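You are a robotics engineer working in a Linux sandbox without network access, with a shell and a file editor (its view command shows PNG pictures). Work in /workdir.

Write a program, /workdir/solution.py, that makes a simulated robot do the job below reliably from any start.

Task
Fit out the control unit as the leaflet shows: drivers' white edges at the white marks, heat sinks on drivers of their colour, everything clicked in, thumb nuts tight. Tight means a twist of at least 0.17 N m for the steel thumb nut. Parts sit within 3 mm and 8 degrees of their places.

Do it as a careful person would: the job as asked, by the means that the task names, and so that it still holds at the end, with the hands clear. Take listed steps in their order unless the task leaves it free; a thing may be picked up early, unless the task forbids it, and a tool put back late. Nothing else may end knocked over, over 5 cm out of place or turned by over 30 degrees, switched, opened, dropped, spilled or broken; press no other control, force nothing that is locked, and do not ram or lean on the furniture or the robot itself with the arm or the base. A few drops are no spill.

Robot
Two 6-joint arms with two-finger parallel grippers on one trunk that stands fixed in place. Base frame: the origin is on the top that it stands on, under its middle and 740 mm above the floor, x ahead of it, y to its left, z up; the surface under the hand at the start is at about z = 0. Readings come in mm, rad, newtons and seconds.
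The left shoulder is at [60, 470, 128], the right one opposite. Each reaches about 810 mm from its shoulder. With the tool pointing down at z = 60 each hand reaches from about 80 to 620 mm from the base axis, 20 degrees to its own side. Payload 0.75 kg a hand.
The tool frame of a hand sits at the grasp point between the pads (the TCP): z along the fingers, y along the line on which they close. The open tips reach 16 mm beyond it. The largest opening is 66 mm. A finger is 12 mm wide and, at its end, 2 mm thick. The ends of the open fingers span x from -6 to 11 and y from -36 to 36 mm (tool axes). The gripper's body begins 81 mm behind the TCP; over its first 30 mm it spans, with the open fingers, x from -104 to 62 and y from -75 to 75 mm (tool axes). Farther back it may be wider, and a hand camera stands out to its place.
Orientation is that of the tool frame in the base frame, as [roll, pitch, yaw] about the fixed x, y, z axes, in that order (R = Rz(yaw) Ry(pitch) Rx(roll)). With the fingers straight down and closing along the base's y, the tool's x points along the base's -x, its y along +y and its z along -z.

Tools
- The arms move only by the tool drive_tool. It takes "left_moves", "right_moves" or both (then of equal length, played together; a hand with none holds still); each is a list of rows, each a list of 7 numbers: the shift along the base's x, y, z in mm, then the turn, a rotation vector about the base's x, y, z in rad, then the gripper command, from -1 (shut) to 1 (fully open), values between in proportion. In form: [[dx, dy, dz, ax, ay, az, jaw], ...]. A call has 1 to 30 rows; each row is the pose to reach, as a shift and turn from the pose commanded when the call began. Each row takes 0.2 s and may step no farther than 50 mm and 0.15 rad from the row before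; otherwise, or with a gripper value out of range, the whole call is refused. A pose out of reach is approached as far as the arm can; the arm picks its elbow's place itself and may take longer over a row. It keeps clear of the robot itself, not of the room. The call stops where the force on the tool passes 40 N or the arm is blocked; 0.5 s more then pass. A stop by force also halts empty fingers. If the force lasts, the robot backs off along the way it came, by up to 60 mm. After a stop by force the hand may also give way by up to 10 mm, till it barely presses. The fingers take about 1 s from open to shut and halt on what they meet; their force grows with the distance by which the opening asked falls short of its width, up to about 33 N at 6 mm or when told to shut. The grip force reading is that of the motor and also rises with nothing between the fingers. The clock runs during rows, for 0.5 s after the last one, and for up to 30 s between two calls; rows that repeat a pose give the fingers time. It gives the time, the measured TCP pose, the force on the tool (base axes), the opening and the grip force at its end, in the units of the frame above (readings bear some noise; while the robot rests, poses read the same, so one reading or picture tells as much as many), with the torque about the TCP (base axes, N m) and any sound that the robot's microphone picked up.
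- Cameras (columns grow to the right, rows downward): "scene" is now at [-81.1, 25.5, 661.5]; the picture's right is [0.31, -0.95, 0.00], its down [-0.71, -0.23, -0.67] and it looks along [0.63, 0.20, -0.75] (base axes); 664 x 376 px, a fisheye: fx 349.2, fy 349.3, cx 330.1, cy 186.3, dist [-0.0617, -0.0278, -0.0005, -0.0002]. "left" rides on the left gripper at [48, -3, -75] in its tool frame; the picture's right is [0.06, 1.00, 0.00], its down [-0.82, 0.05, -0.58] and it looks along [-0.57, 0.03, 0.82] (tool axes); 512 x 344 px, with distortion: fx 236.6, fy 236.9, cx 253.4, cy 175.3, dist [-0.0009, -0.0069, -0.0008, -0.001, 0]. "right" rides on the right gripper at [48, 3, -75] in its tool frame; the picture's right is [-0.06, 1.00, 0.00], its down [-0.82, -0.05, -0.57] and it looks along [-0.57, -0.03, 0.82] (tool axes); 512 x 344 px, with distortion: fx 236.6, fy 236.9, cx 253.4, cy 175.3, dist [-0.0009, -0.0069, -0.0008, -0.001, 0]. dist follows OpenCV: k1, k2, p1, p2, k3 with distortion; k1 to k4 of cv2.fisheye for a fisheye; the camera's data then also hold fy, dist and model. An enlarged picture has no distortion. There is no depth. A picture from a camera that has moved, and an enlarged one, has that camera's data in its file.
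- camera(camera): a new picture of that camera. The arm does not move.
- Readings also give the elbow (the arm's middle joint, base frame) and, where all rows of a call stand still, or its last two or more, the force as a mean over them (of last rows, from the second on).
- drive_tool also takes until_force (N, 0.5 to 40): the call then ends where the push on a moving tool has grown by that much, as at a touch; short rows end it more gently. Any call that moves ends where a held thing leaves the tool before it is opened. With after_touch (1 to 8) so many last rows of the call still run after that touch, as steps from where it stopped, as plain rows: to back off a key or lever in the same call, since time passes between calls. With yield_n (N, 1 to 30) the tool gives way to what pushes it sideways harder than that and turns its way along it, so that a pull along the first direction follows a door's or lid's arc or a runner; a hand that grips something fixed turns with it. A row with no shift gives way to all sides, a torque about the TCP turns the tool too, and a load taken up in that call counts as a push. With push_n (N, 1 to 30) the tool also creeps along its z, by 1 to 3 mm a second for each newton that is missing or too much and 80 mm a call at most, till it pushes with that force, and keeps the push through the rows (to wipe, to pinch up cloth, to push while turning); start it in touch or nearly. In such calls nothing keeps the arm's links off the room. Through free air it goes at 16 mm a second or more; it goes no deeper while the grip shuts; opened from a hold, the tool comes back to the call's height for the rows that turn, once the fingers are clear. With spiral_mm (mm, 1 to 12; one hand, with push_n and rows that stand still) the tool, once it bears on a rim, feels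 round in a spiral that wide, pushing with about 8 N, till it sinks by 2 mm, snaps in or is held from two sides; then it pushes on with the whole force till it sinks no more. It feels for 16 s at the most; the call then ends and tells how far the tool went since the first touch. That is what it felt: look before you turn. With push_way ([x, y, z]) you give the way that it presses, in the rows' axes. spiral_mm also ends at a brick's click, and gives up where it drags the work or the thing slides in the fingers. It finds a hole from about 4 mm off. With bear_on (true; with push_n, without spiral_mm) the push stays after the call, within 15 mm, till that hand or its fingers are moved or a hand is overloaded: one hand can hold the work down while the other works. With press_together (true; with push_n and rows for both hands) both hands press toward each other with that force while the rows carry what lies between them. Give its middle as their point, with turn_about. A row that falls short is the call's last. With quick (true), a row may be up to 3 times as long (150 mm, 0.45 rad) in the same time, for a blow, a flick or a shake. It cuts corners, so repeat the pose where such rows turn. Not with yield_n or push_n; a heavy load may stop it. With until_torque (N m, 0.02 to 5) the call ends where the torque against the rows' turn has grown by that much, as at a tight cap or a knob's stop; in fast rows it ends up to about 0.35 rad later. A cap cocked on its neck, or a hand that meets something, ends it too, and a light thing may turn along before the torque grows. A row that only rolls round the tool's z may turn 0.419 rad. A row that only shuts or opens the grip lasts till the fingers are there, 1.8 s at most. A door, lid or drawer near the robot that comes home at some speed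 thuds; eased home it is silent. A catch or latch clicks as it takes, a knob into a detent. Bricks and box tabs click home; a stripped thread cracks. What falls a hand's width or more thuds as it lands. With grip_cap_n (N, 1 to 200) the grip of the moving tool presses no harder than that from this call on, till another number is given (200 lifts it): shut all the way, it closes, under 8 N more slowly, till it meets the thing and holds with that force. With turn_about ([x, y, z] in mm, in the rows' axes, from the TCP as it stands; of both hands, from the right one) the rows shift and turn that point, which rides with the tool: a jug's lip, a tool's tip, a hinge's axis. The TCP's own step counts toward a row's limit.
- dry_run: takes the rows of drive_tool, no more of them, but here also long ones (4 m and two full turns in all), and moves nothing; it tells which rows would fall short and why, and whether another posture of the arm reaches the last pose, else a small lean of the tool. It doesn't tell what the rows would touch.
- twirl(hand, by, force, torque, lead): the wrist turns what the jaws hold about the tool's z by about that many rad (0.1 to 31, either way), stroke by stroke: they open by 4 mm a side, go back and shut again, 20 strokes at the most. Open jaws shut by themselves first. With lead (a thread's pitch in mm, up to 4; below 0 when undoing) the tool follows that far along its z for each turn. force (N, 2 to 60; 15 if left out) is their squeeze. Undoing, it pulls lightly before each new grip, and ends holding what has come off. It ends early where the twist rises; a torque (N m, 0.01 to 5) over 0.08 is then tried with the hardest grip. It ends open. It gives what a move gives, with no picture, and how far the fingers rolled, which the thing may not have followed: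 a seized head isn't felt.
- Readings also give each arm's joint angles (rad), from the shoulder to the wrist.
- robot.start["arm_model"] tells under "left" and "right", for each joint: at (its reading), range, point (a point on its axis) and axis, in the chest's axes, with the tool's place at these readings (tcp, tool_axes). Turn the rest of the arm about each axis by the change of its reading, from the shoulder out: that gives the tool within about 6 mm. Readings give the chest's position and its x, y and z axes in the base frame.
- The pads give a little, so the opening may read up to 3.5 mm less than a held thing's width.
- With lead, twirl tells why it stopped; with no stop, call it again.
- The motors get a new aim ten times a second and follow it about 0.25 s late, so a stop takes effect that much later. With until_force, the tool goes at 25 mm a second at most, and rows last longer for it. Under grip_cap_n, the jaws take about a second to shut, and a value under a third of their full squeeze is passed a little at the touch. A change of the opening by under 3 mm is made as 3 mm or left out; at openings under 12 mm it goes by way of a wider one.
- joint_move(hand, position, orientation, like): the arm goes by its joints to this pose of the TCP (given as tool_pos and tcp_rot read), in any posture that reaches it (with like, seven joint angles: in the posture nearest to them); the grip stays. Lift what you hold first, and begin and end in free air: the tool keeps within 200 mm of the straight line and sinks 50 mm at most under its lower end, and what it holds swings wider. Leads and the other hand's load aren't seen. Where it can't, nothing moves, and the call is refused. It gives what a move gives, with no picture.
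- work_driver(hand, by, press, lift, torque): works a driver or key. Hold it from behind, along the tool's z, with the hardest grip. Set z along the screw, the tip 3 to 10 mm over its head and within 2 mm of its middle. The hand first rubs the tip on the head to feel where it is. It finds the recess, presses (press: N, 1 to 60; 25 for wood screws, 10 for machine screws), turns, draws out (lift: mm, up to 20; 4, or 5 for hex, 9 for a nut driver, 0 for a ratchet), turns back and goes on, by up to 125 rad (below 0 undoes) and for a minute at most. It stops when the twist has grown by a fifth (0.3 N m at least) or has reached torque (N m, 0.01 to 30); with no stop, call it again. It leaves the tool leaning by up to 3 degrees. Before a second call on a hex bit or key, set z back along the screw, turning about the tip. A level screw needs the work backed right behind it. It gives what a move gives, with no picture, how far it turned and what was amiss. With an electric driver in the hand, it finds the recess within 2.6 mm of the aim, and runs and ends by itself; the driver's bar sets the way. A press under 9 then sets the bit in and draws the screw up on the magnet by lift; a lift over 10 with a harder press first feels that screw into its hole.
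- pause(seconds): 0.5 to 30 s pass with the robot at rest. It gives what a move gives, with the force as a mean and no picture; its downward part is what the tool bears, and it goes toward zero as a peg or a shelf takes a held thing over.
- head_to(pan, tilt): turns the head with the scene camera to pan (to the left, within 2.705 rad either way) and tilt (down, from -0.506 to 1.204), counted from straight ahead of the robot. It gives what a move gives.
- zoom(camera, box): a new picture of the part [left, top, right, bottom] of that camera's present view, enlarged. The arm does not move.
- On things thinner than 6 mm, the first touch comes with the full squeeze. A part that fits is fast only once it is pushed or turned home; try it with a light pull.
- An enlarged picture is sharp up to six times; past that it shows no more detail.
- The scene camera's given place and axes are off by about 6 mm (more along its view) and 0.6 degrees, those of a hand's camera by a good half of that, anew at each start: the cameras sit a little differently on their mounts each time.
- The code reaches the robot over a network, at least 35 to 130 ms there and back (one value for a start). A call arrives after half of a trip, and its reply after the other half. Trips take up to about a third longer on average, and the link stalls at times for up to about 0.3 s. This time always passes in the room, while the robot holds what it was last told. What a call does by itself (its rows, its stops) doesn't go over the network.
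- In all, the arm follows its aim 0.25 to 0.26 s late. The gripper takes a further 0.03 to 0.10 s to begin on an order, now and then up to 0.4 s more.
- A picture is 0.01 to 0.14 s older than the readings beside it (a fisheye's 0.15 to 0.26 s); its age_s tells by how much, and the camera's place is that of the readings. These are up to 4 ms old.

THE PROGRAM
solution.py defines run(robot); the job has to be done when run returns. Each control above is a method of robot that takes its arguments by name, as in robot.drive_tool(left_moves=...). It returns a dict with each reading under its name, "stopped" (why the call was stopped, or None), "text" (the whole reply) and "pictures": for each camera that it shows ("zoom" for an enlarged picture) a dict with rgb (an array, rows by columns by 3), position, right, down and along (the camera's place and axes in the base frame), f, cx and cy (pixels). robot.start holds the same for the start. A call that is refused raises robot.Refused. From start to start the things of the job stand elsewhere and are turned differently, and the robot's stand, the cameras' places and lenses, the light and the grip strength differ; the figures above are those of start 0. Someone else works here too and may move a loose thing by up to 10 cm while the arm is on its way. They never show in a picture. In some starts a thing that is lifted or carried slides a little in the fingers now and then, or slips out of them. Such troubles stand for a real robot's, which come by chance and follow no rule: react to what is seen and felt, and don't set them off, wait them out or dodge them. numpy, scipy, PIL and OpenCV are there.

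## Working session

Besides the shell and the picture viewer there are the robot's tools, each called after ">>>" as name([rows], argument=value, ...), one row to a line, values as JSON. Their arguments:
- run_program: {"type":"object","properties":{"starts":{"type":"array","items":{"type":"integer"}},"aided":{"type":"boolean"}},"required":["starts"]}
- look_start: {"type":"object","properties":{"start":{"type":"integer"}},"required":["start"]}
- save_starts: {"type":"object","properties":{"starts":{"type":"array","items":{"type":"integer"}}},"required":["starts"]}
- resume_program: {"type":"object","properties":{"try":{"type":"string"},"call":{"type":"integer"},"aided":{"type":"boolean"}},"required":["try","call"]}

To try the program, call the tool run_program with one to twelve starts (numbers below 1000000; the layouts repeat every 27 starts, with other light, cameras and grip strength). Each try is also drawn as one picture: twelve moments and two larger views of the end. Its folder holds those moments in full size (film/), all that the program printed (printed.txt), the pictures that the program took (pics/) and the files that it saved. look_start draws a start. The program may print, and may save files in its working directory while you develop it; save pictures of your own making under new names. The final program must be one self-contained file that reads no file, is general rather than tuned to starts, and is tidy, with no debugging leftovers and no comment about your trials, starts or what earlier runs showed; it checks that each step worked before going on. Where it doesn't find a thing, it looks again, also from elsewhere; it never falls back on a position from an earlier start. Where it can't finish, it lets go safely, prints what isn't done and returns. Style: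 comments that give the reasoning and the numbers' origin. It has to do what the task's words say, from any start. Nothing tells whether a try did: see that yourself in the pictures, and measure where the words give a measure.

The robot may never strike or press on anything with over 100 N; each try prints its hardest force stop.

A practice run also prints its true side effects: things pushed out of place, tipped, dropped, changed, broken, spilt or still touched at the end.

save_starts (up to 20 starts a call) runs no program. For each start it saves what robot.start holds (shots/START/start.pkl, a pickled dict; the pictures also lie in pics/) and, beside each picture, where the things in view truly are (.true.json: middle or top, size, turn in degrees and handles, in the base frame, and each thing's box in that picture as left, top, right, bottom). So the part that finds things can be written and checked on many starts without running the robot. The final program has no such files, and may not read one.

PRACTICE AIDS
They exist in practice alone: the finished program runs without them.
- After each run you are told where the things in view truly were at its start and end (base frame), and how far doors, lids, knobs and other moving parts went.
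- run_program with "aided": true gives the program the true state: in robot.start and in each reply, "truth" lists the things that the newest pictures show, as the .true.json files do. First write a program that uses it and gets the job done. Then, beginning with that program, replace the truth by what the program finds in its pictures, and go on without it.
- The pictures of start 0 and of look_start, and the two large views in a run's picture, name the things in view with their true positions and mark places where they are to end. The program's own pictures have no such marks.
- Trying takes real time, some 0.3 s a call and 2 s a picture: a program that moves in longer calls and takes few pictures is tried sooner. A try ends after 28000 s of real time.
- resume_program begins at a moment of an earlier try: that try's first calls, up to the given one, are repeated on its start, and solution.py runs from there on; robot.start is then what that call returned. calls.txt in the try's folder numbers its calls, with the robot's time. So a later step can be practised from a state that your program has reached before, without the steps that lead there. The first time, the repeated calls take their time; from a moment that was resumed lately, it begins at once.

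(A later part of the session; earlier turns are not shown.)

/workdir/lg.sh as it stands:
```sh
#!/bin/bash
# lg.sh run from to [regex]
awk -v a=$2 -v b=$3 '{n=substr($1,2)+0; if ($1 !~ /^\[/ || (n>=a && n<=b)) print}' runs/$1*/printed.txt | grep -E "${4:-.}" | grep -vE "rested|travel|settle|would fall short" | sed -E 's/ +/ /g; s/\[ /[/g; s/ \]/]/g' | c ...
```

```bash
cd /workdir && cat src/50_arm.py
```

```text
# ------------------------------------------------------------------ the arms
# The links are those of robot.start['arm_model']: waist, shoulder, elbow and a wrist whose three axes meet.

SHOULDER = {'left': np.array([59.7, 470, 128.1]), 'right': np.array([59.7, -470, 128.1])}
JOINT_SIGNS = {'left': np.array([-1, 1, 1, -1, 1, -1]), 'right': np.ones(6)}
UPPER_ARM, FOREARM, HAND, ELBOW_BEND = 305.94, 300.0, 200.0, 0.1974
# The joints' ranges less a margin; the elbow and the wrist also stay away from their straight positions.
LOWEST = np.array([-2.9, -1.7, 0.34, -2.9, 0.35, -2.9])
HIGHEST = np.array([2.9, 1.17, 2.95, 2.9, 2.1, 2.9])
# On the way it may use a part of that margin.
ENDS = LOWEST - [0.1, 0.08, 0.1, 0.1, 0.2, 0.1], HIGHEST + [0.1, 0.03, 0.12, 0.1, 0.07, 0.1]
# A joint sticks until its aim has moved by up to this much (rad), as seen in sweeps back and forth.
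STICKING = np.array([0.012, 0.055, 0.028, 0.022, 0.018, 0.014])
# By so much the places scatter where it comes to rest on the same move.
SCATTER = np.array([0.002, 0.005, 0.007, 0.003, 0.005, 0.003])
# The joints' stiffness in N mm per rad.
SPRINGS = np.array([43, 265, 227, 10.4, 37, 10.4]) * 1e3
# Swung to and fro by these angles, a wrist joint ends within 2 mrad of its aim; else it moves in jumps of 5 to 12.
SHAKE = np.array([18, -14, 11, -9, 7, -5, 3, 0, 0]) / 1000
SHOULDER_JOINT = np.eye(6)[1]
REACH = 604.0
DOWN = np.diag([-1.0, 1.0, -1.0])


def forward(side, q):
    upper, fore = rz(q[0]) @ ry(q[1] + ELBOW_BEND), rz(q[0]) @ ry(q[1] + q[2])
    R = fore @ rz(q[3]) @ ry(q[4]) @ rz(q[5])
    return pose(R, SHOULDER[side] + UPPER_ARM * upper[:, 2] + FOREARM * fore[:, 2] + HAND * R[:, 2])


def inverse(side, T):
    """Joint angles with the elbow up; for a pose that is too far, those of the arm stretched toward it."""
    wrist = T[:3, 3] - HAND * T[:3, 2] - SHOULDER[side]
    bend = np.arccos(np.clip((wrist @ wrist - UPPER_ARM ** 2 - FOREARM ** 2) / (2 * UPPER_ARM * FOREARM), -1, 1))
    waist, elbow = np.arctan2(wrist[1], wrist[0]), bend + ELBOW_BEND
    shoulder = (np.arctan2(np.hypot(*wrist[:2]), wrist[2]) - ELBOW_BEND
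                - np.arctan2(FOREARM * np.sin(bend), UPPER_ARM + FOREARM * np.cos(bend)))
    M = (rz(waist) @ ry(shoulder + elbow)).T @ T[:3, :3]
    return np.array([waist, shoulder, elbow, np.arctan2(M[1, 2], M[0, 2]), np.arccos(np.clip(M[2, 2], -1, 1)),
                     np.arctan2(M[2, 1], -M[2, 0])])


def droop(q):
    """How far the motors must aim beyond the joints to bear the arm's weight (fitted to rests in 32 postures)."""
    fore = ry(q[1] + q[2])
    wrist = fore @ rz(q[3])
    pull = np.cross(UP, (wrist @ ry(q[4]))[:, 2])
    shoulder = 2.8 - 20 * np.sin(q[1] + ELBOW_BEND) - 17.6 * np.sin(q[1] + q[2]) - 3 * pull[1]
    return np.array([0, shoulder, -4.7, -8.4 * pull @ fore[:, 2], -4 * pull @ wrist[:, 1], 0]) / 1000


def friction(q):
    """How far each joint trails its aim for its friction, which at the shoulder grows with the load."""
    return np.array([2.3, 8.3 - 460 * droop(q)[1], 7.7, 2.5, 4.0, 2.4]) / 1000


def slack(q):
    """How far the tightest joint is from the end of its usable range."""
    return float(np.minimum(q - LOWEST, HIGHEST - q).min())


def picture_pose(picture):
    U, _, V = np.linalg.svd(np.array([picture['right'], picture['down'], picture['along']]).T)
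    return pose(U @ V, picture['position'])


def swung(T, target, way, point):
    """The tool's pose T, turned about way like the target and swung about the wrist till that point of it lies on the
    line that runs along way through its place at the target. A millimetre leans it by just a quarter of a degree."""
    wrist, turn = carry(T, (0, 0, -HAND)), rotvec(target @ inv(T)) @ way
    lever = carry(T, point) - wrist
    miss = carry(target, point) - carry(T, point) - turn * np.cross(way, lever)
    return shift(*wrist) @ pose(rotation(turn * way + np.cross(way, miss) / (lever @ way))) @ shift(*-wrist) @ T


class Trouble(Exception):
    """A step did not come out as it should."""


class Stopped(Trouble):
    """The robot ended a move early."""


class Lost(Trouble):
    """A thing is not where it was thought to be."""


class Link:
    """The robot's controls and its newest readings."""

    def __init__(self, robot):
        self.robot, self.angles, self.sounds = robot, {}, []
        self.take(robot.start)

    def take(self, reply):
        self.last = reply
        self.sounds += [reply['heard']] if reply.get('heard') else []
        for side in SHOULDER:
            q = np.array(reply[f'{side}_joint angles'])[[0, 1, 3, 4, 5, 6]] * JOINT_SIGNS[side]
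            # The place of the TCP is read more finely than the joints' angles that it comes from.
            change = wrap(inverse(side, pose(forward(side, q)[:3, :3], reply[f'{side}_tool_pos'])) - q)
            self.angles[side] = q + change * (np.abs(change).max() < 0.03)
        return reply

    def snapped(self, since):
        return any('snap' in sound or 'click' in sound for sound in self.sounds[since:])

    def do(self, control, **arguments):
        return self.take(getattr(self.robot, control)(**arguments))

    def zoom(self, camera, box):
        return self.robot.zoom(camera=camera, box=[round(float(b), 1) for b in box])['pictures']['zoom']


class Arm:
    """One arm. Poses are the true ones of its fingers: the readings, corrected by the calibration."""

    def __init__(self, link, side, lens):
        self.link, self.side, self.lens = link, side, lens
        self.base, self.offsets, self.flange = EYE, np.zeros(6), EYE
        self.sights = []                        # joint angles, the unit's pose in the tool frame, and its true pose
        self.mount = self.eye = inv(forward(side, self.q)) @ picture_pose(lens)     # the camera as told, and as it is
        self.tint = View(lens, EYE).tint
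        self.aim, self.jaw = self.q, 1.0
        self.lead = np.zeros(6)                 # the way that each joint has turned last
        self.held = self.grasp = None           # the part between the fingers
        self.taken = self.grip = None           # its pose in the tool frame: when it was taken, and when last seen

    def reading(self, name):
        return self.link.last[f'{self.side}_{name}']

    @property
    def q(self):
        return self.link.angles[self.side]

    @property
    def opening(self):
        return self.reading('gripper_width')

    @property
    def T(self):
        return self.place(self.q)

    def place(self, q):
        return self.base @ forward(self.side, q + self.offsets) @ self.flange

    def solve(self, T):
        q = inverse(self.side, inv(self.base) @ T @ inv(self.flange)) - self.offsets
        return np.r_[q[:5], wrap(q[5])]

    def within_reach(self, T):
        """The pose T, drawn level toward the shoulder by as much as it lies out of reach."""
        wrist = carry(inv(self.base) @ T @ inv(self.flange), (0, 0, -HAND)) - SHOULDER[self.side]
        excess = norm(wrist[:2]) - np.sqrt(max(REACH ** 2 - wrist[2] ** 2, 0))
        return shift(*(-max(excess, 0) * unit(wrist[:2]))) @ T

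    def calibrate(self):
        """Fits the place of its base, its joints' offsets and its flange to the sights."""
        spreads = np.array([8, 8, 3, 0.01, 0.01, 0.02] + [0.05] * 6 + [1, 1, 1.5, 0.003, 0.003, 0.003])
        foot, weights, x = shift(*SHOULDER[self.side][:2]), np.ones(len(self.sights)), np.zeros(18)

        def misses(x):
            base, self.offsets, flange = (x * spreads).reshape(3, 6)
            self.base, self.flange = foot @ step(base) @ inv(foot), step(flange)
            return np.array([gap(true, self.place(q) @ seen) for q, seen, true in self.sights]) / [0.3, 0.3, 0.3, 0.002, 0.002, 0.0012]

        for _ in range(3):
            x = least_squares(lambda x: np.r_[x, (misses(x) * weights[:, None]).ravel()], x, method='lm', ftol=1e-4, diff_step=None).x
            weights = 1 / np.sqrt(1 + (misses(x) ** 2).mean(1) / 2)
        log('  calibrate', np.sqrt((misses(x) ** 2).mean(0)), (x * spreads / np.r_[1, 1, 1, [DEG] * 9, 1, 1, 1, [DEG] * 3]))

    def hold(self, part, grasp, grip):
        """Notes a part between the fingers, which centre it and line it up with their pads."""
        closing, grip = grip[:3, grasp.axis], grip.copy()
        if part.kind != 'nut':
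            grip[:3, :3] = rotation(np.cross(closing, [0, np.sign(closing[1]), 0])) @ grip[:3, :3]
        grip[1, 3] -= carry(grip, part.shape.middle)[1]
        self.held, self.grasp, self.taken, self.grip, part.T = part, grasp, grip, grip, None

    def bodies(self):
        """What of the hand hides things from its camera."""
        return [(fingers(round(self.opening * 2) / 2), self.T)] + ([(self.held.shape, self.T @ self.grip)] if self.held else [])

    def look(self, points, margin=0.0):
        """An enlarged picture that shows these points with so many mm round them."""
        lens, X = self.lens, carry(inv(self.T @ self.eye), np.atleast_2d(points))
        depth = np.maximum(X[:, 2:], 30)
        at, pad = lens['f'] * X[:, :2] / depth + [lens['cx'], lens['cy']], lens['f'] * margin / depth
        size = np.array(lens['rgb'].shape[1::-1], float)
        low, high = np.clip((at - pad).min(0), 0, size), np.clip((at + pad).max(0), 0, size)
        # The shapes are true to about 0.2 mm: more than 6 pixels a mm would only show their faults.
        half = size / 2 * np.clip(max(((high - low) / size).max(), lens['f'] / depth.min() / 6), 1 / 6, 1)
        middle = np.clip((low + high) / 2, half, size - half)
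        return View(self.link.zoom(self.side, [*(middle - half), *(middle + half)]), self.T @ self.eye, self.tint)

    def rows(self, aims):
        A, *rest = (forward(self.side, q + droop(q)) for q in (self.aim, *aims))
        rows, turn = [], np.zeros(3)
        for B in rest:
            # Past half a turn the rotation vector goes on growing rather than flipping over.
            w = rotvec(B[:3, :3] @ A[:3, :3].T)
            turn = min(w, w - 2 * np.pi * unit(w), key=lambda v: norm(v - turn))
            rows.append([*map(float, B[:3, 3] - A[:3, 3]), *map(float, turn), self.jaw])
        return {f'{self.side}_moves': rows}

    def allowed(self, T, spare):
        """The robot keeps the hand well away from the arm's own base, and only it knows just how far."""
        inward = SHOULDER[self.side][:2] - carry(T, TIP)[:2]
        if norm(inward) > 215:
            return True
        way = np.linspace(self.aim, self.solve(shift(*-60 * unit(inward), 130) @ T), 9)[1:]
        way = [*way, self.solve(shift(*spare * unit(inward)) @ T)]
        short = self.link.robot.dry_run(**self.rows(way)).get(f'{self.side} hand would fall short', '')
        return str(len(way)) not in short.split('(')[0]

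    def follow(self, aims, **options):
        """Moves the aim through these joint angles, a row each, or more where a step is too long."""
        path, aims = [], np.clip(aims, *ENDS)
        for start, end in zip([self.aim, *aims], aims):
            n = 1
            while True:
                poses = [forward(self.side, start + (end - start) * k / n) for k in range(n + 1)]
                steps = np.array([gap(A, B) for A, B in zip(poses, poses[1:])])
                turn = 0.135 if np.abs(end - start)[:5].max() > 1e-9 else 0.3        # a mere roll may be faster
                if np.linalg.norm(steps[:, :3], axis=1).max() < 44 and np.linalg.norm(steps[:, 3:], axis=1).max() < turn:
                    break
                n += 1 + n // 4
            path += [start + (end - start) * k / n for k in range(1, n + 1)]
            self.lead = np.clip(self.lead + (end - start) / friction(end), -1, 1)
        # 20 rows turn by less than half a turn, so that their rotation vectors stay unambiguous.
        for first in range(0, len(path), 20):
            reply = self.link.do('drive_tool', **self.rows(path[first:first + 20]), **options)
            self.aim = path[first:first + 20][-1]
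            behind = np.abs(self.aim - self.q).max()
            short = 'short by' in reply['text'] or behind > 0.4
            if short or reply['stopped'] or 'now the measured one' in reply['text'] or 'push_n' in options:
                self.aim, self.lead = self.q, np.zeros(6)
            self.check(reply)
            if short and behind > 0.1:
                raise Stopped(f'the {self.side} arm has fallen short')
        return reply

    def check(self, reply):
        # The thinnest part, a fuse, keeps the fingers more than 3 mm apart.
        if self.held and self.jaw == -1 and (self.opening < 1.5 or 'left the tool' in (reply['stopped'] or '')):
            part, self.held = self.held, None
            part.hints = [carry(self.T @ self.grip, part.shape.middle)]
            raise Trouble(f'the {part.name} has slipped out of the {self.side} hand')
        if reply['stopped']:
            raise Stopped(reply['stopped'])

    def rested(self):
        """Rows count from the robot's own aim, which stops and falling short shift unseen. At rest in free air
        the joints tell where it is, but for where they happen to stick."""
        error = self.aim - self.q - self.lead * friction(self.q)
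        log('      rested', error * 1000)
        self.aim = self.aim - error + np.clip(0.6 * error, -SCATTER, SCATTER)

    def relax(self):
        """Ends any push or pull, and stays where it is."""
        self.follow([self.q] * 2)
        self.lead = np.zeros(6)

    def open_to(self, width, **options):
        self.jaw = float(np.clip(width / 33 - 1, -1, 1))
        return self.follow([self.aim] * 2, **options)

    def roll_to(self, angle, **options):
        return self.follow([np.r_[self.aim[:5], angle]], **options)

    def come_in(self, target, way, back=25.0):
        """Arrives at the target along the direction way, from so many mm back, with every joint last moved as it
        moves on that way. Then the joints' friction holds the hand off its aim by the same amount each time,
        and the hand goes straight on when the aim does."""
        goal = self.solve(target)
        start, before = (goal + wrap(self.solve(self.within_reach(shift(*-way * d) @ target)) - goal) for d in (back, 6))
        turning = np.where(goal - before < -1e-3, -1, 1)
        aim = goal + turning * friction(goal)
        wound = aim - turning * np.maximum(turning * (goal - start), 1.3 * STICKING)
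        self.follow([aim + start - goal, wound, wound, *(wound + (aim - wound) * k for k in (0.4, 0.7, 0.9, 1, 1, 1))])
        self.rested()

    def settle(self, target, way):
        """Comes in until the wrist can do the rest."""
        for _ in range(3):
            self.come_in(target, way)
            miss = carry(self.T, TIP) - carry(target, TIP)
            log('    settle', miss, rotvec(self.T @ inv(target)) / DEG)
            if norm(np.cross(miss, way)) < 2.0 and norm(miss) < 4.0 and norm(gap(self.T, target)[3:]) < 1.0 * DEG:
                break

    def steer(self, target, way, point, advance):
        """Goes on along way by so many mm, and onto the target's line."""
        start = swung(self.T, target, way, point)
        self.glide([shift(*way * d) @ start for d in np.linspace(0, advance, int(advance / 4) + 2)[1:]])

    def trim(self, target, way, point, reach, fine=0.35, drop=0.0):
        """Swings a point of the tool onto the target's line, till no wrist joint puts it off by more than fine mm,
        nor what reaches so far out from the tool's axis. With drop, this is to hold after a dip by that much."""
        level = carry(self.T, point)[2] - drop
        for _ in range(5):
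            q = self.dipped(self.q, point, level if drop else None)
            change = wrap(self.solve(swung(self.place(q), target, way, point)) - q)
            wrong = np.abs(change) * [0, 0, 0, HAND * np.sin(q[4]), HAND, reach] > fine
            log('    trim', change[3:] * 1000)
            if not wrong.any():
                break
            aim = np.where(wrong, self.q + change, self.aim)
            self.follow([aim + wrong * angle for angle in SHAKE])
            self.aim, self.lead = aim + 0.6 * wrong * (self.q - aim), self.lead * ~wrong

    def dipped(self, q, point, level):
        """The joint angles q with the shoulder turned till that point of the tool is at that level."""
        for _ in range(3 if level is not None else 0):
            here, on = (carry(self.place(q + SHOULDER_JOINT * angle), point)[2] for angle in (0, 1e-3))
            q = q + SHOULDER_JOINT * 1e-3 * (level - here) / (on - here)
        return q

    def dip(self, point, drop, force):
        """Lowers a point of the tool by drop mm, and on till it bears with that force or a few mm more.
        Only the shoulder turns: the other joints stay stuck, so the way is a known arc without their jumps."""
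        at, lead = carry(self.T, point), SHOULDER_JOINT * (-1 if drop < 0 and not force else 1)
        aim = self.dipped(self.q, point, at[2] - drop) + lead * (friction(self.q) + self.leaning(-UP * force, at))
        start = np.where(SHOULDER_JOINT, self.aim, self.q)
        self.follow([*np.linspace(start, aim, int(abs(drop) / 3) + 3)[1:], aim])
        self.lead = lead

    def leaning(self, force, point):
        """By how much the aim must go beyond the joints for that point of the hand to press with that force (N)."""
        local = carry(inv(self.T), point)
        slopes = np.array([carry(self.place(self.q + 1e-4 * axis), local) - point for axis in np.eye(6)]) / 1e-4
        return slopes @ force / SPRINGS

    def glide(self, poses, **options):
        """Goes on from where the hand is through these poses. A joint that turns back is first given its slack."""
        q, lead, half, aims = self.q, self.lead, friction(self.q), []
        sag = self.aim - q - lead * half
        for T in poses:
            new = q + wrap(self.solve(self.within_reach(T)) - q)
            turned = np.where(np.abs(new - q) > 0.0012, np.sign(new - q), lead)
            if (turned * lead < 0).any():
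                aims.append(q + sag + turned * half)
            q, lead = new, turned
            aims.append(q + sag + lead * half)
        reply = self.follow([*aims, aims[-1]], **options)
        self.lead = lead
        return reply
```

```bash
cd /workdir && W=150 ./lg.sh 042 150 300 '^\[' | head -120
```

```text
[151] see steel nut 1 0.68 0.43 [141.49 1.09 9.84] moved [-1.57 0.4 2.87] tilt 0.07
[151] trim [-9.04 8.04 10.59]
[152] trim [-2.98 -8.55 4.03]
[153] trim [-3.98 -5.53 5.65]
[154] trim [-3.28 2.32 5.31]
[156] trim [4.01 -3.34 3.21]
[156] at part [0.79 0.12 0.23 0.31 1. -0.28] [0.5, -2.0, 3.5]
[157] shut 22.8 32.6 [0.69 -0.06 0.33 0.31 1. 0.06]
[162] held nut 0.58 238 [-0. -0.02 -2.05 0. 0. 0.]
[163] miss [1.31 4.01 -0.01 2.22 -3.13 0.05] 44.11
[164] trim [-1.25 -0.76 2.42]
[165] unit 0.78 276 [-0.39 -0.5 -0.04 0.03 0.12 0.01] z -0.28
[165] held nut 0.56 234 [0.04 0. -2.04 -0. 0. -0.]
[165] miss [-0.25 0.07 0. 0.22 -0.1 0.13] 6.33
[166] height [0.08 0.51 6.75 0.4 -0.18 0.11] [-6.0, 7.2, 4.1]
[166] height [0.08 0.51 6.75 0.4 -0.18 0.11] [-6.0, 7.2, 4.1]
[166] height [0.08 0.51 6.75 0.4 -0.18 0.11] [-6.0, 7.2, 4.1]
[166] height [0.08 0.51 6.75 0.4 -0.18 0.11] [-6.0, 7.2, 4.1]
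[168] stroke 10.97 [0.71 -0.22] 2.35 22.8
[177] stroke 4.31 [0.81 -0.43] 2.34 22.8
[185] stroke 4.72 [-1.39 0.67] 2.35 22.4
[191] stroke 3.14 [-2. 0.89] 2.35 22.8
[198] stroke 5.36 [-2.54 2.02] 2.34 23.0
[204] stroke 5.05 [-2.84 2.59] 2.35 23.0
[210] stroke 3.13 [-2.42 2.45] 2.35 23.0
[217] stroke 6.08 [-3.79 4.53] 2.35 22.8
[224] STOPPED drive_tool stopped in row 10 (left hand): the torque grew by the amount asked; the commanded pose is now the measured one
[233] torques [-0.13 -0.18 -0.19 -0.24]
[233] stroke 6.24 [-2.26 4.71] -0.1 22.8
[239] TROUBLE the fingers have lost the steel nut
[263] unit 0.56 359 [-0.06 -0.17 -0.02 -0.16 0.03 0.06] z -0.02
[266] unit 0.62 346 [-0.02 -0.4 0.08 -0.03 0.01 -0.1] z 0.07
[266] trim [-8.69 4.77 7.28]
[267] trim [6.54 4.24 9.46]
[268] trim [2.25 3.16 9.57]
[269] trim [1.16 3.67 9.37]
[270] trim [1.49 -7.59 7.91]
[275] STOPPED drive_tool stopped in row 3 (left hand): the torque grew by the amount asked; the commanded pose is now the measured one
[284] torques [-0.16 -0.19 -0.18 -0.14]
[284] stroke 4.74 [-1.24 1.4] -0.68 22.8
[291] STOPPED drive_tool stopped in row 3 (left hand): the torque grew by the amount asked; the commanded pose is now the measured one
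[300] torques [-0.19 -0.22 -0.24 -0.19]
[300] stroke 4.41 [-0.94 -0.39] -2.18 22.6
```

```bash
cd /workdir && ls runs/042_start1 | head; sed -n 222,242p runs/042_start1/calls.txt | cut -c1-220; python3 - <<'E'
import pickle,numpy as np
np.set_printoptions(precision=3,suppress=True,linewidth=200)
d=pickle.load(open('/workdir/runs/042_start1/dev.pkl','rb'))
for m in d['moves']:
    if 166<=m[0]<=240: print(m[0],(m[2]-m[3])*1000, m[3][5], m[5])
E
```

```text
calls.txt
dev.pkl
film
film.png
pics
printed.txt
solution.py
222 412.5 s drive_tool
223 413.6 s drive_tool
224 416.2 s drive_tool
225 417.3 s drive_tool
226 418.2 s drive_tool
227 419.3 s pause
228 420.0 s drive_tool
229 421.1 s pause
230 421.9 s drive_tool
231 422.9 s pause
232 423.7 s drive_tool
233 424.7 s pause
234 425.7 s drive_tool
235 426.9 s drive_tool
236 429.2 s drive_tool
237 430.8 s drive_tool
238 432.0 s drive_tool
239 433.3 s drive_tool
240 434.3 s drive_tool
241 436.1 s drive_tool
242 437.0 s drive_tool
166 [-0.466 29.9   -4.553  1.965  1.394 -0.499] -0.9938529805996982 [-6.0, 7.2, 4.1]
167 [-0.001 29.804  3.257  0.011 -2.528  0.074] -0.993927005254719 [-6.8, 7.9, 4.7]
168 [ 1.394 29.005  1.777 -3.934 -1.221 10.492] 2.3457024538200084 [2.1, -2.5, 10.9]
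169 [ 0.338  1.446 -2.691  0.005  3.251 -2.716] 2.3484181652080705 [-9.0, 9.5, -9.4]
170 [ 0.113 -0.671  1.276  0.007 -0.603 -2.876] 2.348578675442845 [2.0, -2.4, -0.2]
171 [ -0.584   1.879  -7.195  -1.029   7.306 -12.507] -2.3436872988744786 [8.0, -8.8, 2.1]
172 [  0.266  27.791 -15.697   0.013   8.992   0.284] -2.343971165596221 [-10.5, 13.1, -3.3]
173 [  0.215  -9.058 -16.483   0.011  12.918   0.234] -2.3442048458108258 [11.6, -14.2, 1.3]
174 [-0.542 27.62  -8.019  0.985  8.732 -0.503] -2.343701727764194 [2.3, -2.8, 3.0]
175 [-0.542 27.886 -9.861  0.981 10.307 -0.53 ] -2.343674756289013 [-3.7, 5.0, 3.3]
176 [-0.14  34.216 -5.306 -0.004  4.648 -0.134] -2.3435404326936053 [-8.4, 9.2, 3.2]
177 [ 1.629 28.204  1.59  -3.02  -2.239 13.464] 2.342730956716024 [-2.2, 0.7, 5.6]
178 [ 0.383  3.606 -7.434  0.013  5.833 -6.642] 2.349372499016165 [10.6, -14.2, 6.4]
179 [ 0.296  0.54  -1.049  0.012 -0.487 -6.696] 2.349426756970923 [-4.1, 5.6, -2.4]
180 [ -0.116   1.165  -5.213  -0.003   4.046 -10.028] -2.346166406309081 [-2.7, 4.4, -3.3]
181 [ -0.037 -16.17   -5.048   0.013   7.707  -3.018] -2.3431486691919696 [4.2, -6.7, -0.9]
182 [ -0.555  29.985 -11.199   1.983  12.415  -0.637] -2.342511979814683 [-2.5, 3.3, 0.0]
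183 [ 0.978 27.717 -8.629  1.993 10.122 -0.098] -2.3430504167061326 [-2.3, 2.7, 5.2]
184 [-0.229 32.769 -2.62   0.     1.404 -0.172] -2.3428788367229063 [5.9, -6.2, 16.5]
185 [-2.23  26.955  4.352 -3.973 -0.737  7.094] 2.349100048970498 [7.1, -7.9, 12.0]
186 [ 0.593  2.03  -3.465 -1.99   2.44   0.552] 2.3485482219871754 [-0.7, 0.8, -5.6]
187 [ 0.409 -1.984  3.425 -1.989 -1.437  0.417] 2.3486828860852342 [3.1, -5.9, 2.1]
188 [ -0.597   0.239  -1.793   3.988   3.544 -12.871] -2.3433237390036235 [-0.7, -0.5, -1.5]
189 [ 2.355  4.605 -9.661  3.98   9.045 -4.007] -2.352187301689107 [4.7, -7.4, 2.7]
190 [ -0.23   37.164 -10.816  -0.006   8.224  -0.281] -2.351905814273464 [5.1, -5.0, 14.0]
191 [-3.062 28.89   0.741 -4.001  0.947  8.338] 2.3478568561344684 [4.5, -4.6, 9.5]
192 [ 0.363 -0.67   1.263  0.009 -0.589 -3.629] 2.351486295379665 [2.8, -4.7, 0.4]
193 [ 0.274 -2.082  4.229  0.007 -4.144 -3.7  ] 2.3515568557198976 [-3.4, 3.7, -0.6]
194 [  0.111  -1.138  -7.178  -1.994   9.319 -10.913] -2.3452817838666893 [11.0, -12.3, 6.8]
195 [  0.242 -16.919  -8.843   0.013   9.886  -1.766] -2.343515864755119 [8.0, -10.7, -1.2]
196 [  3.227 -10.795 -19.719   6.012  13.635  -1.783] -2.3434985293647133 [10.4, -15.3, 1.5]
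197 [-0.861 34.547 -5.661  1.002  4.644  0.145] -2.343644019961404 [7.0, -7.2, 15.8]
198 [-3.01  22.62  11.398 -4.001 -5.488 11.686] 2.3445086196618887 [1.4, -0.2, 9.4]
199 [  1.095   6.114 -11.781  -1.995   9.679  -3.934] 2.3484421462308647 [8.5, -9.9, 4.0]
200 [  0.78    6.76  -20.344  -2.008  15.573  -6.238] 2.3507468140715604 [6.4, -8.3, 3.2]
201 [-0.036  6.295 -4.817  4.002  7.52  -7.774] -2.3484208713730026 [7.9, -8.9, 2.9]
202 [ 2.187  4.94  -5.658  7.004  4.718 -2.502] -2.353692957387603 [9.1, -11.6, 4.8]
203 [-0.254 35.86  -7.725  0.001  6.42  -0.243] -2.353449670384265 [-5.3, 6.7, 1.6]
204 [-3.588 22.152 13.019 -2.997 -7.604 10.305] 2.3458894559166734 [2.7, -2.4, 10.2]
205 [ 0.962  2.777 -5.193 -2.008  4.401 -1.048] 2.3469379484570725 [3.7, -4.8, 0.9]
206 [  1.919   2.373 -12.772  -4.002  11.397  -0.094] 2.345983842821035 [7.5, -8.5, 2.1]
207 [ 1.259  0.572 -2.07   1.     6.486 -7.78 ] -2.34841416300444 [2.5, -2.6, -0.8]
208 [ 2.078  2.637 -5.021  5.001  2.386 -2.003] -2.354191397300867 [-8.5, 7.7, 0.8]
209 [-0.231 35.62  -7.9   -0.     5.864 -0.207] -2.3539844473618423 [-6.9, 9.8, 1.5]
210 [-2.002 29.374 -2.145 -4.001  2.358 10.371] 2.345823854481442 [-2.7, 3.8, 5.6]
211 [ 0.363  0.839 -1.905  0.002  2.072 -4.655] 2.3504784704822703 [6.9, -9.1, 3.6]
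212 [ 0.25  -0.093  0.174  0.003 -0.077 -4.748] 2.3505722771597566 [-1.7, 2.5, -1.0]
213 [  0.173   3.906 -13.347   1.996  15.444  -8.908] -2.347286766729539 [2.6, -4.3, -0.2]
214 [  0.069 -19.178  -1.065  -0.004   1.291  -0.918] -2.3463689419189353 [3.7, -4.6, -1.9]
215 [  2.724 -20.702   2.409   4.007  -2.689  -2.222] -2.345064494121267 [3.6, -5.2, -0.6]
216 [-0.504 33.166 -2.996  0.005  2.387 -0.49 ] -2.3445747620681363 [-10.1, 11.3, 1.5]
217 [-3.591 27.584  1.166 -4.002  5.83   4.649] 2.351545191678075 [4.6, -3.4, 10.2]
218 [ 1.076 -0.636  1.217 -2.011 -0.562 -0.948] 2.3524933328610578 [-2.3, 2.9, 1.5]
219 [ 0.803 -1.638  3.766 -2.007 -2.113 -1.195] 2.3527403926310066 [-1.3, 4.0, -2.7]
220 [  0.083   0.063  -8.506   2.001  10.443 -12.645] -2.34354917900775 [8.9, -9.7, 3.4]
221 [  0.178 -14.998  -8.949   0.005   8.934  -1.716] -2.3418333371075692 [12.3, -15.1, 1.5]
222 [  3.791 -10.448 -17.144   3.011  11.569  -2.149] -2.3414001840808956 [10.0, -14.1, 1.9]
223 [-0.367 33.483 -3.267  0.009  2.337 -0.351] -2.3410493507339436 [-8.7, 11.8, 2.1]
225 [ 0.462 38.509 -4.832 -2.009  4.07   5.379] -0.23716434004854203 [-6.4, 7.1, 6.7]
226 [ 0.348 36.352 -1.12  -2.004  0.514 31.333] -0.22311784787456382 [-0.1, 0.9, 11.9]
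228 [ 0.463 35.827 -0.139 -2.007  0.059 31.418] -0.1832030175264176 [-7.8, 8.8, 7.3]
230 [ 0.349 36.351 -1.119 -2.006  0.513 33.295] -0.1450803830906375 [-7.4, 9.5, 6.0]
232 [  0.466  28.921  12.811  -2.007 -10.985  34.403] -0.1061884475327456 [-9.4, 9.6, 5.5]
234 [ 0.251 -1.485  2.786  0.001 -2.295  2.295] -0.10344085422679751 [-2.5, 3.0, 0.5]
235 [ 0.161 -2.762  5.184  0.004 -5.418 14.226] -0.11537237136734092 [-2.7, 3.5, -1.8]
236 [-14.414  13.382 -54.643  -2.996  38.254   4.525] -2.3607199709545994 [8.6, -6.3, 0.2]
237 [ -1.4    -6.319 -38.661   7.99   31.065  13.666] -2.374385620392586 [5.1, -5.8, -2.3]
238 [ -0.3    -6.994 -35.619   4.011  28.913   9.62 ] -2.384005496065871 [8.2, -10.1, -0.5]
239 [ -2.199  -3.462 -38.179   4.002  30.946  13.804] -2.3881897551651265 [11.3, -13.2, 1.4]
240 [ -2.64    4.225 -15.951   3.074  16.677   8.429] -2.3966189043411124 [4.0, -4.7, 2.0]
```

```bash
cd /workdir && cat src/60_room.py src/65_grasps.py
```

```text
# ------------------------------------------------------------------ where everything is, and moving through it

def nearest(points, bodies, beyond=60.0):
    """Least distance of the points from the (shape, pose) pairs, or beyond if that is less."""
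    for shape, T in bodies:
        local = (points - T[:3, 3]) @ T[:3, :3]
        local = local[((local > shape.low - beyond) & (local < shape.high + beyond)).all(1)]
        if len(local):
            beyond = min(beyond, shape.distance(local).min())
    return beyond


class Room:
    """The arms, the unit, the parts and what stands about."""

    def __init__(self, robot):
        self.link = Link(robot)
        self.arms = [Arm(self.link, side, robot.start['pictures'][side]) for side in SHOULDER]
        self.parts = parts_in_order()
        self.unit = self.leaflet = None
        self.racks = {}                 # shape: pose
        self.fixed = [(ARM_BASE, shift(*place[:2])) for place in SHOULDER.values()] + [(HEAD_POST, EYE)]

    def other(self, arm):
        return self.arms[arm is self.arms[0]]

    def holder(self, part):
        return next((arm for arm in self.arms if arm.held is part), None)

    def fitted(self):
        return [(part.shape, self.unit @ part.seat) for part in self.parts if part.fitted]

    def bodies(self, but=None):
        """All that stands on the table."""
        loose = [(part.shape, part.T) for part in self.parts if part.T is not None and not part.fitted and part is not but]
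        return [(UNIT, self.unit), (LEAFLET, self.leaflet), *self.racks.items(), *self.fitted(), *loose, *self.fixed]

    def clearance(self, arm, q, opening, bodies, load=None):
        """How near the fingers with their load come to the bodies, and how near the rest of the arm comes to
        them or to the table."""
        T = arm.place(q)
        on_fingers, on_hand = (carry(T, points) for points in hand_points(round(opening)))
        if load is not None:
            on_fingers = np.vstack([on_fingers, carry(T, load)])
        elbow = SHOULDER[arm.side] + UPPER_ARM * (rz(q[0]) @ ry(q[1] + ELBOW_BEND))[:, 2]
        forearm = np.linspace(elbow, carry(T, (0, 0, -HAND)), 12)
        # A stud could pass between the hand's points, so the unit's corners are tried against the hand too.
        studs = carry(self.unit, [(side * POST_X, BACK_ROW, STUD_TOP) for side in SIDES])
        return nearest(on_fingers, bodies, 30), min(nearest(on_hand, bodies), on_hand[:, 2].min(), nearest(studs, [(HAND_BODY, T)]),
                                                    nearest(forearm, [(LEAFLET, self.leaflet)], 100) - 40)

    def home(self, arm, waist):
        """Joint angles with the hand drawn in and high up, where it can turn freely."""
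        q = arm.solve(pose(DOWN, SHOULDER[arm.side] * [1, 1, 0] + [230, 0, 260]))
        return np.r_[waist, q[1:5], 0.0]

    def travel(self, arm, goal):
        """Takes the hand to the goal, as high as it has to go over what lies between; by way of home if need be."""
        other = self.other(arm)
        bodies = self.bodies() + [(HAND_BODY, other.T), *other.bodies()]
        load = None if arm.held is None else carry(arm.grip, arm.held.shape.edge_at[::12])
        opening, start = max(arm.opening, 33 * (arm.jaw + 1)), arm.q

        def raised(q, rise):
            return np.clip(q + wrap(arm.solve(arm.within_reach(shift(z=rise) @ arm.place(q))) - q), *ENDS) if rise else q

        def room_at(q):
            points = carry(arm.place(q), TIP[None] if load is None else np.vstack([TIP, load]))
            return min(*self.clearance(arm, q, opening, bodies, load), points[:, 2].min() - 5)

        def over(stations):
            """The way through the stations, raised where it is tight, and the least room along it."""
            line = [start]
            for a, b in zip(stations, stations[1:]):
                steps = max(np.abs(b - a).max() / 0.12, norm(arm.place(a)[:3, 3] - arm.place(b)[:3, 3]) / 25)
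                line += list(np.linspace(a, b, int(steps) + 2)[1:])
            rises = [next((rise for rise in range(0, 160, 15) if room_at(raised(q, rise)) > 18), 0) for q in line]
            # The hand trails its aim by more than a row, so it goes up two rows early and comes down two late.
            rises = [max(rises[max(k - 2, 0):k + 3]) for k in range(len(line))]
            middle = [raised(q, rise) for q, rise in zip(line, rises)]
            up = [raised(start, rise) for rise in range(15, rises[0], 15)]
            down = [raised(goal, rise) for rise in range(0, rises[-1], 15)][::-1]
            return [*up, *middle[:1] * 2, *middle[1:], *middle[-1:], *down], min(map(room_at, middle + up[1:] + down[:-2]))

        here, there = (np.r_[self.home(arm, q[0])[:5], q[5]] for q in (start, goal))
        enough, tried = min(15, room_at(start) - 2, room_at(goal) - 2), []
        for stations in ([start, goal], [start, there, goal], [start, here, goal], [start, here, there, goal]):
            tried.append(over(stations))
            if tried[-1][1] > max(enough, 5):
                break
        way, room = max(tried, key=lambda entry: entry[1])
        log('  travel', arm.side, len(tried), len(way), room)
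        if room < min(enough, 3):
            raise Trouble(f'the {arm.side} hand has no free way')
        arm.follow(way)

    def park(self, arm):
        """Out of the way of the other arm."""
        if abs(arm.q[0]) > 0.1 or norm(arm.q[1:5] - self.home(arm, 0)[1:5]) > 0.2:
            self.travel(arm, np.r_[self.home(arm, 0)[:5], arm.q[5]])

    # -------------------------------------------------------------- the scene camera

    def plan_view(self):
        """A plan of the table, taken with both arms swung out of the picture."""
        for arm in self.arms:
            if self.unit is not None:
                self.park(arm)
            arm.follow([self.home(arm, 0.9 * np.sign(SHOULDER[arm.side][1]))])
        self.link.do('head_to', pan=0.0, tilt=1.0)
        lens = self.link.robot.camera(camera='scene')['pictures']['scene']
        corners = [[(x, y, 0) for x in xs for y in (y0, y0 + 360)] for xs in ((-40, 310), (280, 680)) for y0 in (-660, -340, -20, 300)]
        plan = stitched(lens, [self.link.zoom('scene', scene_box(lens, points)) for points in corners])
        for arm in self.arms:
            arm.follow([self.home(arm, 0)])
        return plan

    def survey(self):
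        """Finds the unit, what stands about and every part that is still loose."""
        survey = Survey(self.plan_view())
        for shape, T in self.fixed:
            survey.explain(shape, T, wholly=True, doubt=12)
        self.unit = survey.unit()
        for shape, T in [(UNIT, self.unit), *self.fitted()]:
            survey.explain(shape, T)
        self.leaflet = survey.leaflet()
        survey.explain(LEAFLET, self.leaflet, wholly=True, doubt=8)
        self.racks = dict(survey.racks())
        for shape, T in self.racks.items():
            survey.explain(shape, T)
        loose = [part for part in self.parts if not part.fitted and not self.holder(part)]
        for part in loose:
            part.T = None
            if part.kind == 'bridge':
                found = survey.best(part.shape, survey.peaks(part.colour, 100, BRIDGE_TOP, 2), 2, 60)
                if found and found.share > 0.3:
                    survey.explain(part.shape, found.T)
                    part.T = found.T
        for part, found in survey.parts([part for part in loose if part.kind != 'bridge'], self.unit):
            if found.share > 0.1 and found.score > 0.2:
                part.T = found.T

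    # -------------------------------------------------------------- calibration

    def calibrate_eye(self, arm):
        """Finds how the camera really sits on the hand from the fingers that it sees."""
        tool = inv(arm.mount)
        prior = adjoint(tool).T @ stiffness([2.5, 2.5, 4, 0.2, 0.2, 0.2]) @ adjoint(tool)
        for width in (66, 20):
            arm.open_to(width)
            view = arm.look(carry(arm.T, [TIP + [0, side * width / 2, -10] for side in SIDES]), 16)
            view.T = EYE
            found = max((fit(view, fingers(round(arm.opening, 1)), shift(z=depth) @ tool, prior, reach, expected=tool)
                         for depth, reach in ((0, 1), (0, 5), (-5, 4), (5, 4))), key=lambda f: f.score)
            log('eye', arm.side, found.score, gap(inv(arm.mount), found.T))
            if found.score > 0.35:
                tool, prior = found.T, prior + found.info
                arm.eye = inv(tool)

    def viewpoints(self, arm, point, distance, count):
        """Postures that show a point well from about that distance and differ as much as they can."""
        random, bodies, postures = np.random.default_rng(0), self.bodies(), []
        for _ in range(600):
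            # The fingers leave free the part of the picture that lies less than 25 degrees off their direction.
            R = rotation([*random.uniform(-0.75, 0.75, 2), 0]) @ DOWN @ rz(random.uniform(-np.pi, np.pi))
            camera = point - random.uniform(0.89, 1.11) * distance * R @ ry(-16 * DEG)[:, 2]
            q = arm.solve(pose(R, camera - R @ arm.eye[:3, 3]))
            if slack(q) > 0.15 and camera[2] > point[2] + 0.73 * distance and np.greater(self.clearance(arm, q, 66, bodies), (29, 50)).all():
                if cast(bodies, camera, unit(point - camera)[None])[0][0] > norm(point - camera) - 35:
                    postures.append(q)
        if not postures:
            return []
        chosen = [min(postures, key=lambda q: abs(q[3]) + abs(q[4] - 1.3) + abs(q[5]))]
        while len(chosen) < min(count, len(postures)):
            chosen.append(max(postures, key=lambda q: min(norm((q - c) * [1, 2, 2, 2, 2, 0.6]) for c in chosen)))
        return sorted(chosen, key=lambda q: q[5])

    def calibrate_arm(self, arm):
        """The joints read up to 5 degrees wrong. Views of the unit from several postures tell by how much."""
        arm.open_to(66)
        middle = shift(z=PCB_TOP)
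        for q in self.viewpoints(arm, carry(self.unit, middle[:3, 3]), 243, 7):
            self.travel(arm, q)
            arm.follow([q] * 3)
            view = arm.look(carry(self.unit, middle[:3, 3]), 125)
            found = locate(view, UNIT, [self.unit @ pose(rz(a * DEG)) for a in (-8, -4, 0, 4, 8)], 50, [30, 30, 20, 5, 5, 8],
                           blind=arm.bodies(), level=False, tries=3)
            found = fit(view, UNIT, found.T, stiffness([30, 30, 30, 5, 5, 5]), 3, arm.bodies(), arm.bodies(), most=1200)
            log('unit view', arm.side, found.score, found.count, gap(self.unit, found.T))
            if found.score > 0.45:
                arm.sights.append((arm.q, inv(arm.T) @ found.T @ middle, self.unit @ middle))
                arm.calibrate()
        if len(arm.sights) < 4:
            raise Trouble(f'the {arm.side} hand has too few good views of the unit')
        self.park(arm)

    def set_up(self):
        for arm in self.arms:
            # Drawing in first keeps the hand clear of whatever stands in front of it.
            arm.follow([np.r_[arm.q[0], self.home(arm, 0)[1:5], arm.q[5]], self.home(arm, 0)])
            self.calibrate_eye(arm)
        self.survey()
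        for arm in self.arms[::-1]:
            self.calibrate_arm(arm)

# ------------------------------------------------------------------ ways to hold the parts

# T is the tool's pose in the part's frame; axis is the part's axis along which the fingers close.
Grasp = collections.namedtuple('Grasp', 'number T axis width upright cost')
# A way to work on a part that has the pose T, with the fingers opened so far.
Option = collections.namedtuple('Option', 'cost arm grasp T opening')

# For each kind: closing axis, the box whose two faces the pads may take, and a cost. The fuses, the relay and
# the blocks leave their upper ends free when held by their narrow sides: that is where the other hand takes them.
# Grasps that cost CARRY_ONLY or more are not for fitting, those of ASIDE_ONLY only for laying a part elsewhere.
CARRY_ONLY, ASIDE_ONLY = 20, 40
PINCHES = {
    'driver': [(0, (18, 25, 0, 5.4), 0), (1, (18, 25, 0, 5.6), 4), (2, (18, 25, -5.8, CHIP_TOP), ASIDE_ONLY)],
    'sink': [(1, (14, 14, 0, 13), 0), (0, (14, 14, 0, 13), 1), (2, (14, 14, 0, 13), CARRY_ONLY)],
    'fuse': [(0, (4.4, 18, 0, 12.4), 0), (1, (4.6, 18.2, 0, 9), CARRY_ONLY), (2, (4.6, 18, -6.6, 12.4), ASIDE_ONLY)],
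    'relay': [(0, (14, 28, 0, 24), 0), (1, (14, 28, 0, 18), CARRY_ONLY), (2, (14, 28, -5.8, 24), ASIDE_ONLY)],
    'block': [(0, (12, 22, 0, 15), 0), (1, (12, 22, 0, 11), CARRY_ONLY), (2, (12, 22, -7.8, 15), ASIDE_ONLY)],
    'bridge': [(1, (40, 50, 0, BRIDGE_TOP), 0)],
    'nut': [(axis, (23.6, 23.6, 0, NUT_TOP), 0 if axis < 2 else ASIDE_ONLY) for axis in range(3)],
    'fan': [(axis, (40, 40, 0, 15), 0) for axis in (0, 1)] + [(2, (40, 40, 0, 15), CARRY_ONLY)],
}
HANDS_APART = 20.0
DEEPEST, SPARE = 9.5, 0.8       # how far the tips go down a face at most, and how far they stay from its end


@functools.cache
def grasps_of(kind):
    """The hand may tilt about the line between its pads. If it comes askew, the pads turn the part as they shut."""
    grasps = []
    for axis, (width, depth, low, high), cost in PINCHES[kind]:
        size, middle = np.array([width, depth, high - low]), np.array([0, 0, (low + high) / 2])
        for k, sign, flip, tilt, skew in itertools.product(np.delete(range(3), axis), SIDES, SIDES, np.arange(-48, 49, 8) * DEG, (0, -0.35, 0.35)):
            straight = sign * np.eye(3)[k]
            closing = rotation(skew * straight)[:, axis]
            z = rotation(tilt * closing) @ straight
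            R = np.column_stack([np.cross(flip * closing, z), flip * closing, z])
            # Of a tilted tip, the lower corner counts; the pad's middle stays on the middle of the face.
            deep = min(DEEPEST, size[k] - SPARE - 5 * abs(np.sin(tilt)))
            tip = middle + straight * (0.7 * deep - size[k] / 2) + z * 0.3 * deep / np.cos(tilt)
            # A nut must lie on the axis that the wrist rolls about.
            T = pose(R, tip - R @ (TIP * [kind != 'nut', 1, 1]))
            awkward = abs(tilt) / DEG * 0.12 + max(abs(tilt) / DEG - 32, 0) * 0.3 + CARRY_ONLY * (kind == 'nut' and tilt != 0 and not cost)
            grasps.append(Grasp(len(grasps), T, axis, size[axis] + 20 * abs(skew), straight[2] < 0,
                                (ASIDE_ONLY + 10 if skew else cost) + awkward))
    return grasps


def pokes_of(part, lean):
    """Like grasps, but with the shut fingertips on its top, across a heat sink's fins. A part that has wedged
    askew comes free when its higher end is pressed; lean is its turn about its x and y."""
    uphill = np.clip(np.array([-lean[1], lean[0]]) / (4 * DEG), -1, 1)
    top = np.r_[uphill * np.maximum(part.shape.high[:2] - [4, 5], 0), part.shape.high[2]]
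    return [grasp._replace(T=pose(grasp.T[:3, :3], top - grasp.T[:3, :3] @ TIP), width=0.0)
            for grasp in grasps_of(part.kind) if grasp.upright and grasp.axis == 0 and grasp.cost < CARRY_ONLY]


def pulled_back(T, distance):
    return T @ shift(z=-distance)


@functools.cache
def hands_apart(kind, first, second):
    """The room between two hands that hold a part by these of its grasps; 0 if their fingers would touch."""
    a, b = grasps_of(kind)[first], grasps_of(kind)[second]
    if nearest(carry(b.T, hand_points(round(b.width + 6))[0]), [(fingers(round(a.width)), a.T)], 5) < 0:
        return 0.0
    return min(nearest(carry(p.T, np.vstack(hand_points(round(p.width + 10)))), [(HAND_BODY, q.T)]) for p, q in ((a, b), (b, a)))


class Planner(Room):
    def options(self, arm, part, twins, grasps, rise):
        """The ways in which the arm can work on the part at one of its twin poses and rise straight up from there, best first."""
        bodies = [(shape, at) for shape, at in self.bodies(but=part) if norm(carry(at, shape.middle) - twins[0][:3, 3]) < shape.radius + 400]
        # Far from the unit the arm's heights are some mm off; the table is then as low as the part seems to lie.
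        found, floor = [], min(carry(twins[0], part.shape.corners)[:, 2].min(), 0)
        for twin, grasp in itertools.product(twins, grasps):
            tool = twin @ grasp.T
            lean = np.arccos(np.clip(-tool[2, 2], -1, 1))
            if lean > 60 * DEG:
                continue
            q, above = arm.solve(tool), arm.solve(shift(z=rise) @ tool)
            free = min(slack(q), slack(above))
            if free < 0 or abs(q[5] - above[5]) > 1:
                continue
            for play, cost in ((5.0, 0), (2.5, 3)):
                opening = max(grasp.width + 2 * play, 13)
                fingers_room, hand_room = self.clearance(arm, q, opening, bodies)
                fingers_room = min(fingers_room, carry(tool, hand_points(round(opening))[0])[:, 2].min() - floor + 0.3)
                if fingers_room > 0.4 and hand_room > 5 and arm.allowed(tool, 3):
                    cost += 6 * (not arm.allowed(tool, 11)) + 4 * part.failures[arm.side, grasp.number]
                    cost += grasp.cost + lean / DEG * 0.05 + 25 * max(0.25 - free, 0) + 0.3 * max(25 - hand_room, 0) + 0.1 * abs(q[5])
                    found.append(Option(cost, arm, grasp, twin, opening))
                    break
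        return sorted(found, key=lambda option: option.cost)

    def fittings(self, part):
        """The ways to set the part into its seat. A nut is turned about the tool's axis, so the hand can't tilt against
        it; where no arm reaches its stud upright, both lean a little, which the pads take up."""
        seat, grasps = self.unit @ part.seat, [grasp for grasp in grasps_of(part.kind) if grasp.upright and grasp.cost < CARRY_ONLY]
        for lean in range(8) if part.kind == 'nut' else (0,):
            found = []
            for arm in self.arms:
                R = rotation(lean * DEG * unit(np.cross(UP, SHOULDER[arm.side] - seat[:3, 3]))) @ seat[:3, :3]
                found += self.options(arm, part, part.twins(pose(R, seat[:3, 3])), grasps, part.rim + 11)
            if found:
                break
        return sorted(found, key=lambda option: option.cost)

    def takings(self, part, T, limit=ASIDE_ONLY):
        twins, grasps = part.twins(T)[:3] if part.kind == 'nut' else [T], [grasp for grasp in grasps_of(part.kind) if grasp.cost < limit]
        return sorted((option for arm in self.arms for option in self.options(arm, part, twins, grasps, 8)), key=lambda option: option.cost)

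    def meeting(self, part, giver, given, taker, taken):
        """A pose in the air at which one hand can take the part from the other, given the two grasps."""
        a, b = given.T[:3, 2], taken.T[:3, 2]
        apart = unit(a - b)
        down = unit(a + b) if norm(a + b) > 0.1 else given.T[:3, 0]
        own, across = np.column_stack([apart, down, np.cross(apart, down)]), unit(SHOULDER[taker.side] - SHOULDER[giver.side])
        found, bodies = [], self.bodies(but=part)
        for x, y, z, yaw, swing in itertools.product((170, 230, 290), (-90, 0, 90), (90, 150, 210), (-0.5, 0, 0.5), np.arange(-1.2, 1.3, 0.4)):
            R = rz(yaw) @ ry(swing) @ np.column_stack([across, -UP, np.cross(across, -UP)]) @ own.T
            T = pose(R, (x, y, z))
            postures = giver.solve(T @ given.T), taker.solve(T @ taken.T), taker.solve(pulled_back(T @ taken.T, 60))
            free = min(map(slack, postures))
            if free > 0.08:
                found.append((z / 60 + abs(swing) + abs(yaw) + 15 * max(0.35 - free, 0), T, postures))
        for cost, T, postures in sorted(found, key=lambda entry: entry[0])[:60]:
            if all(min(self.clearance(arm, q, 40, bodies)) > 25 for arm, q in zip((giver, taker, taker), postures)):
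                return T
        return None

    def route(self, part, takings, fittings):
        """The best way from one of the takings to the seat: (taking, meeting or None, fitting), or None if there is none."""
        pairs = sorted(itertools.product(takings, fittings), key=lambda pair: pair[0].cost + pair[1].cost)
        for taking, fitting in pairs:
            if taking.arm is fitting.arm and taking.grasp is fitting.grasp:
                return taking, None, fitting
        # What stands upright is better laid down within the other arm's reach than passed on in the air.
        crossed = [(taking, fitting, hands_apart(part.kind, taking.grasp.number, fitting.grasp.number)) for taking, fitting in pairs
                   if taking.arm is not fitting.arm and taking.grasp.axis != fitting.grasp.axis and not taking.grasp.upright]
        crossed.sort(key=lambda entry: entry[0].cost + entry[1].cost + 0.3 * max(HANDS_APART + 15 - entry[2], 0))
        for taking, fitting, _ in [entry for entry in crossed if entry[2] > HANDS_APART][:8]:
            meeting = self.meeting(part, taking.arm, taking.grasp, fitting.arm, fitting.grasp)
            if meeting is not None:
                return taking, meeting, fitting
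        return None

    def free_poses(self, part, T):
        """Poses on free spots between the arms: on the side that is lowest at T, then on those it usually lies on."""
        bodies, found = self.bodies(but=part), []
        upper = np.abs(T[2, :3]).argmax()
        sides = [(upper, np.sign(T[2, upper]))] + ([(0, 1), (0, -1)] if part.lying else [(2, 1)])
        for axis, sign in dict.fromkeys(sides):
            level, rests = Rotation.align_vectors([UP], [sign * T[:3, axis]])[0].as_matrix() @ T[:3, :3], []
            for yaw in np.arange(12) * np.pi / 6:
                spots = []
                for x, y in itertools.product(range(120, 440, 25), range(-200, 201, 25)):
                    rest = part.resting(rz(yaw) @ level, (x, y, 0))
                    room = nearest(carry(rest, part.shape.edge_at[::25]), bodies, 45)
                    if room > 12:
                        spots.append((np.hypot(x - 180, 2.5 * y) / 10 - room + norm(gap(T, rest)[3:]), rest))
                spots.sort(key=lambda entry: entry[0])
                rests += spots[:24:8]
            found.append([rest for _, rest in sorted(rests, key=lambda entry: entry[0])])
        return [rest for rests in found for rest in rests]

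    def detour(self, part, takings, fittings):
        """A way to take the part and to lay it down where a route begins, or failing that anywhere: (taking, laying) or None."""
        anywhere = None
        for rest in self.free_poses(part, takings[0].T) if takings else ():
            ways = [(taking, laying) for taking in takings[:40]
                    for laying in self.options(taking.arm, part, [rest @ inv(takings[0].T) @ taking.T], [taking.grasp], 8)]
            if ways:
                way = min(ways, key=lambda way: way[0].cost + way[1].cost)
                anywhere = anywhere or way
                if self.route(part, self.takings(part, rest), fittings):
                    return way
        return anywhere
```

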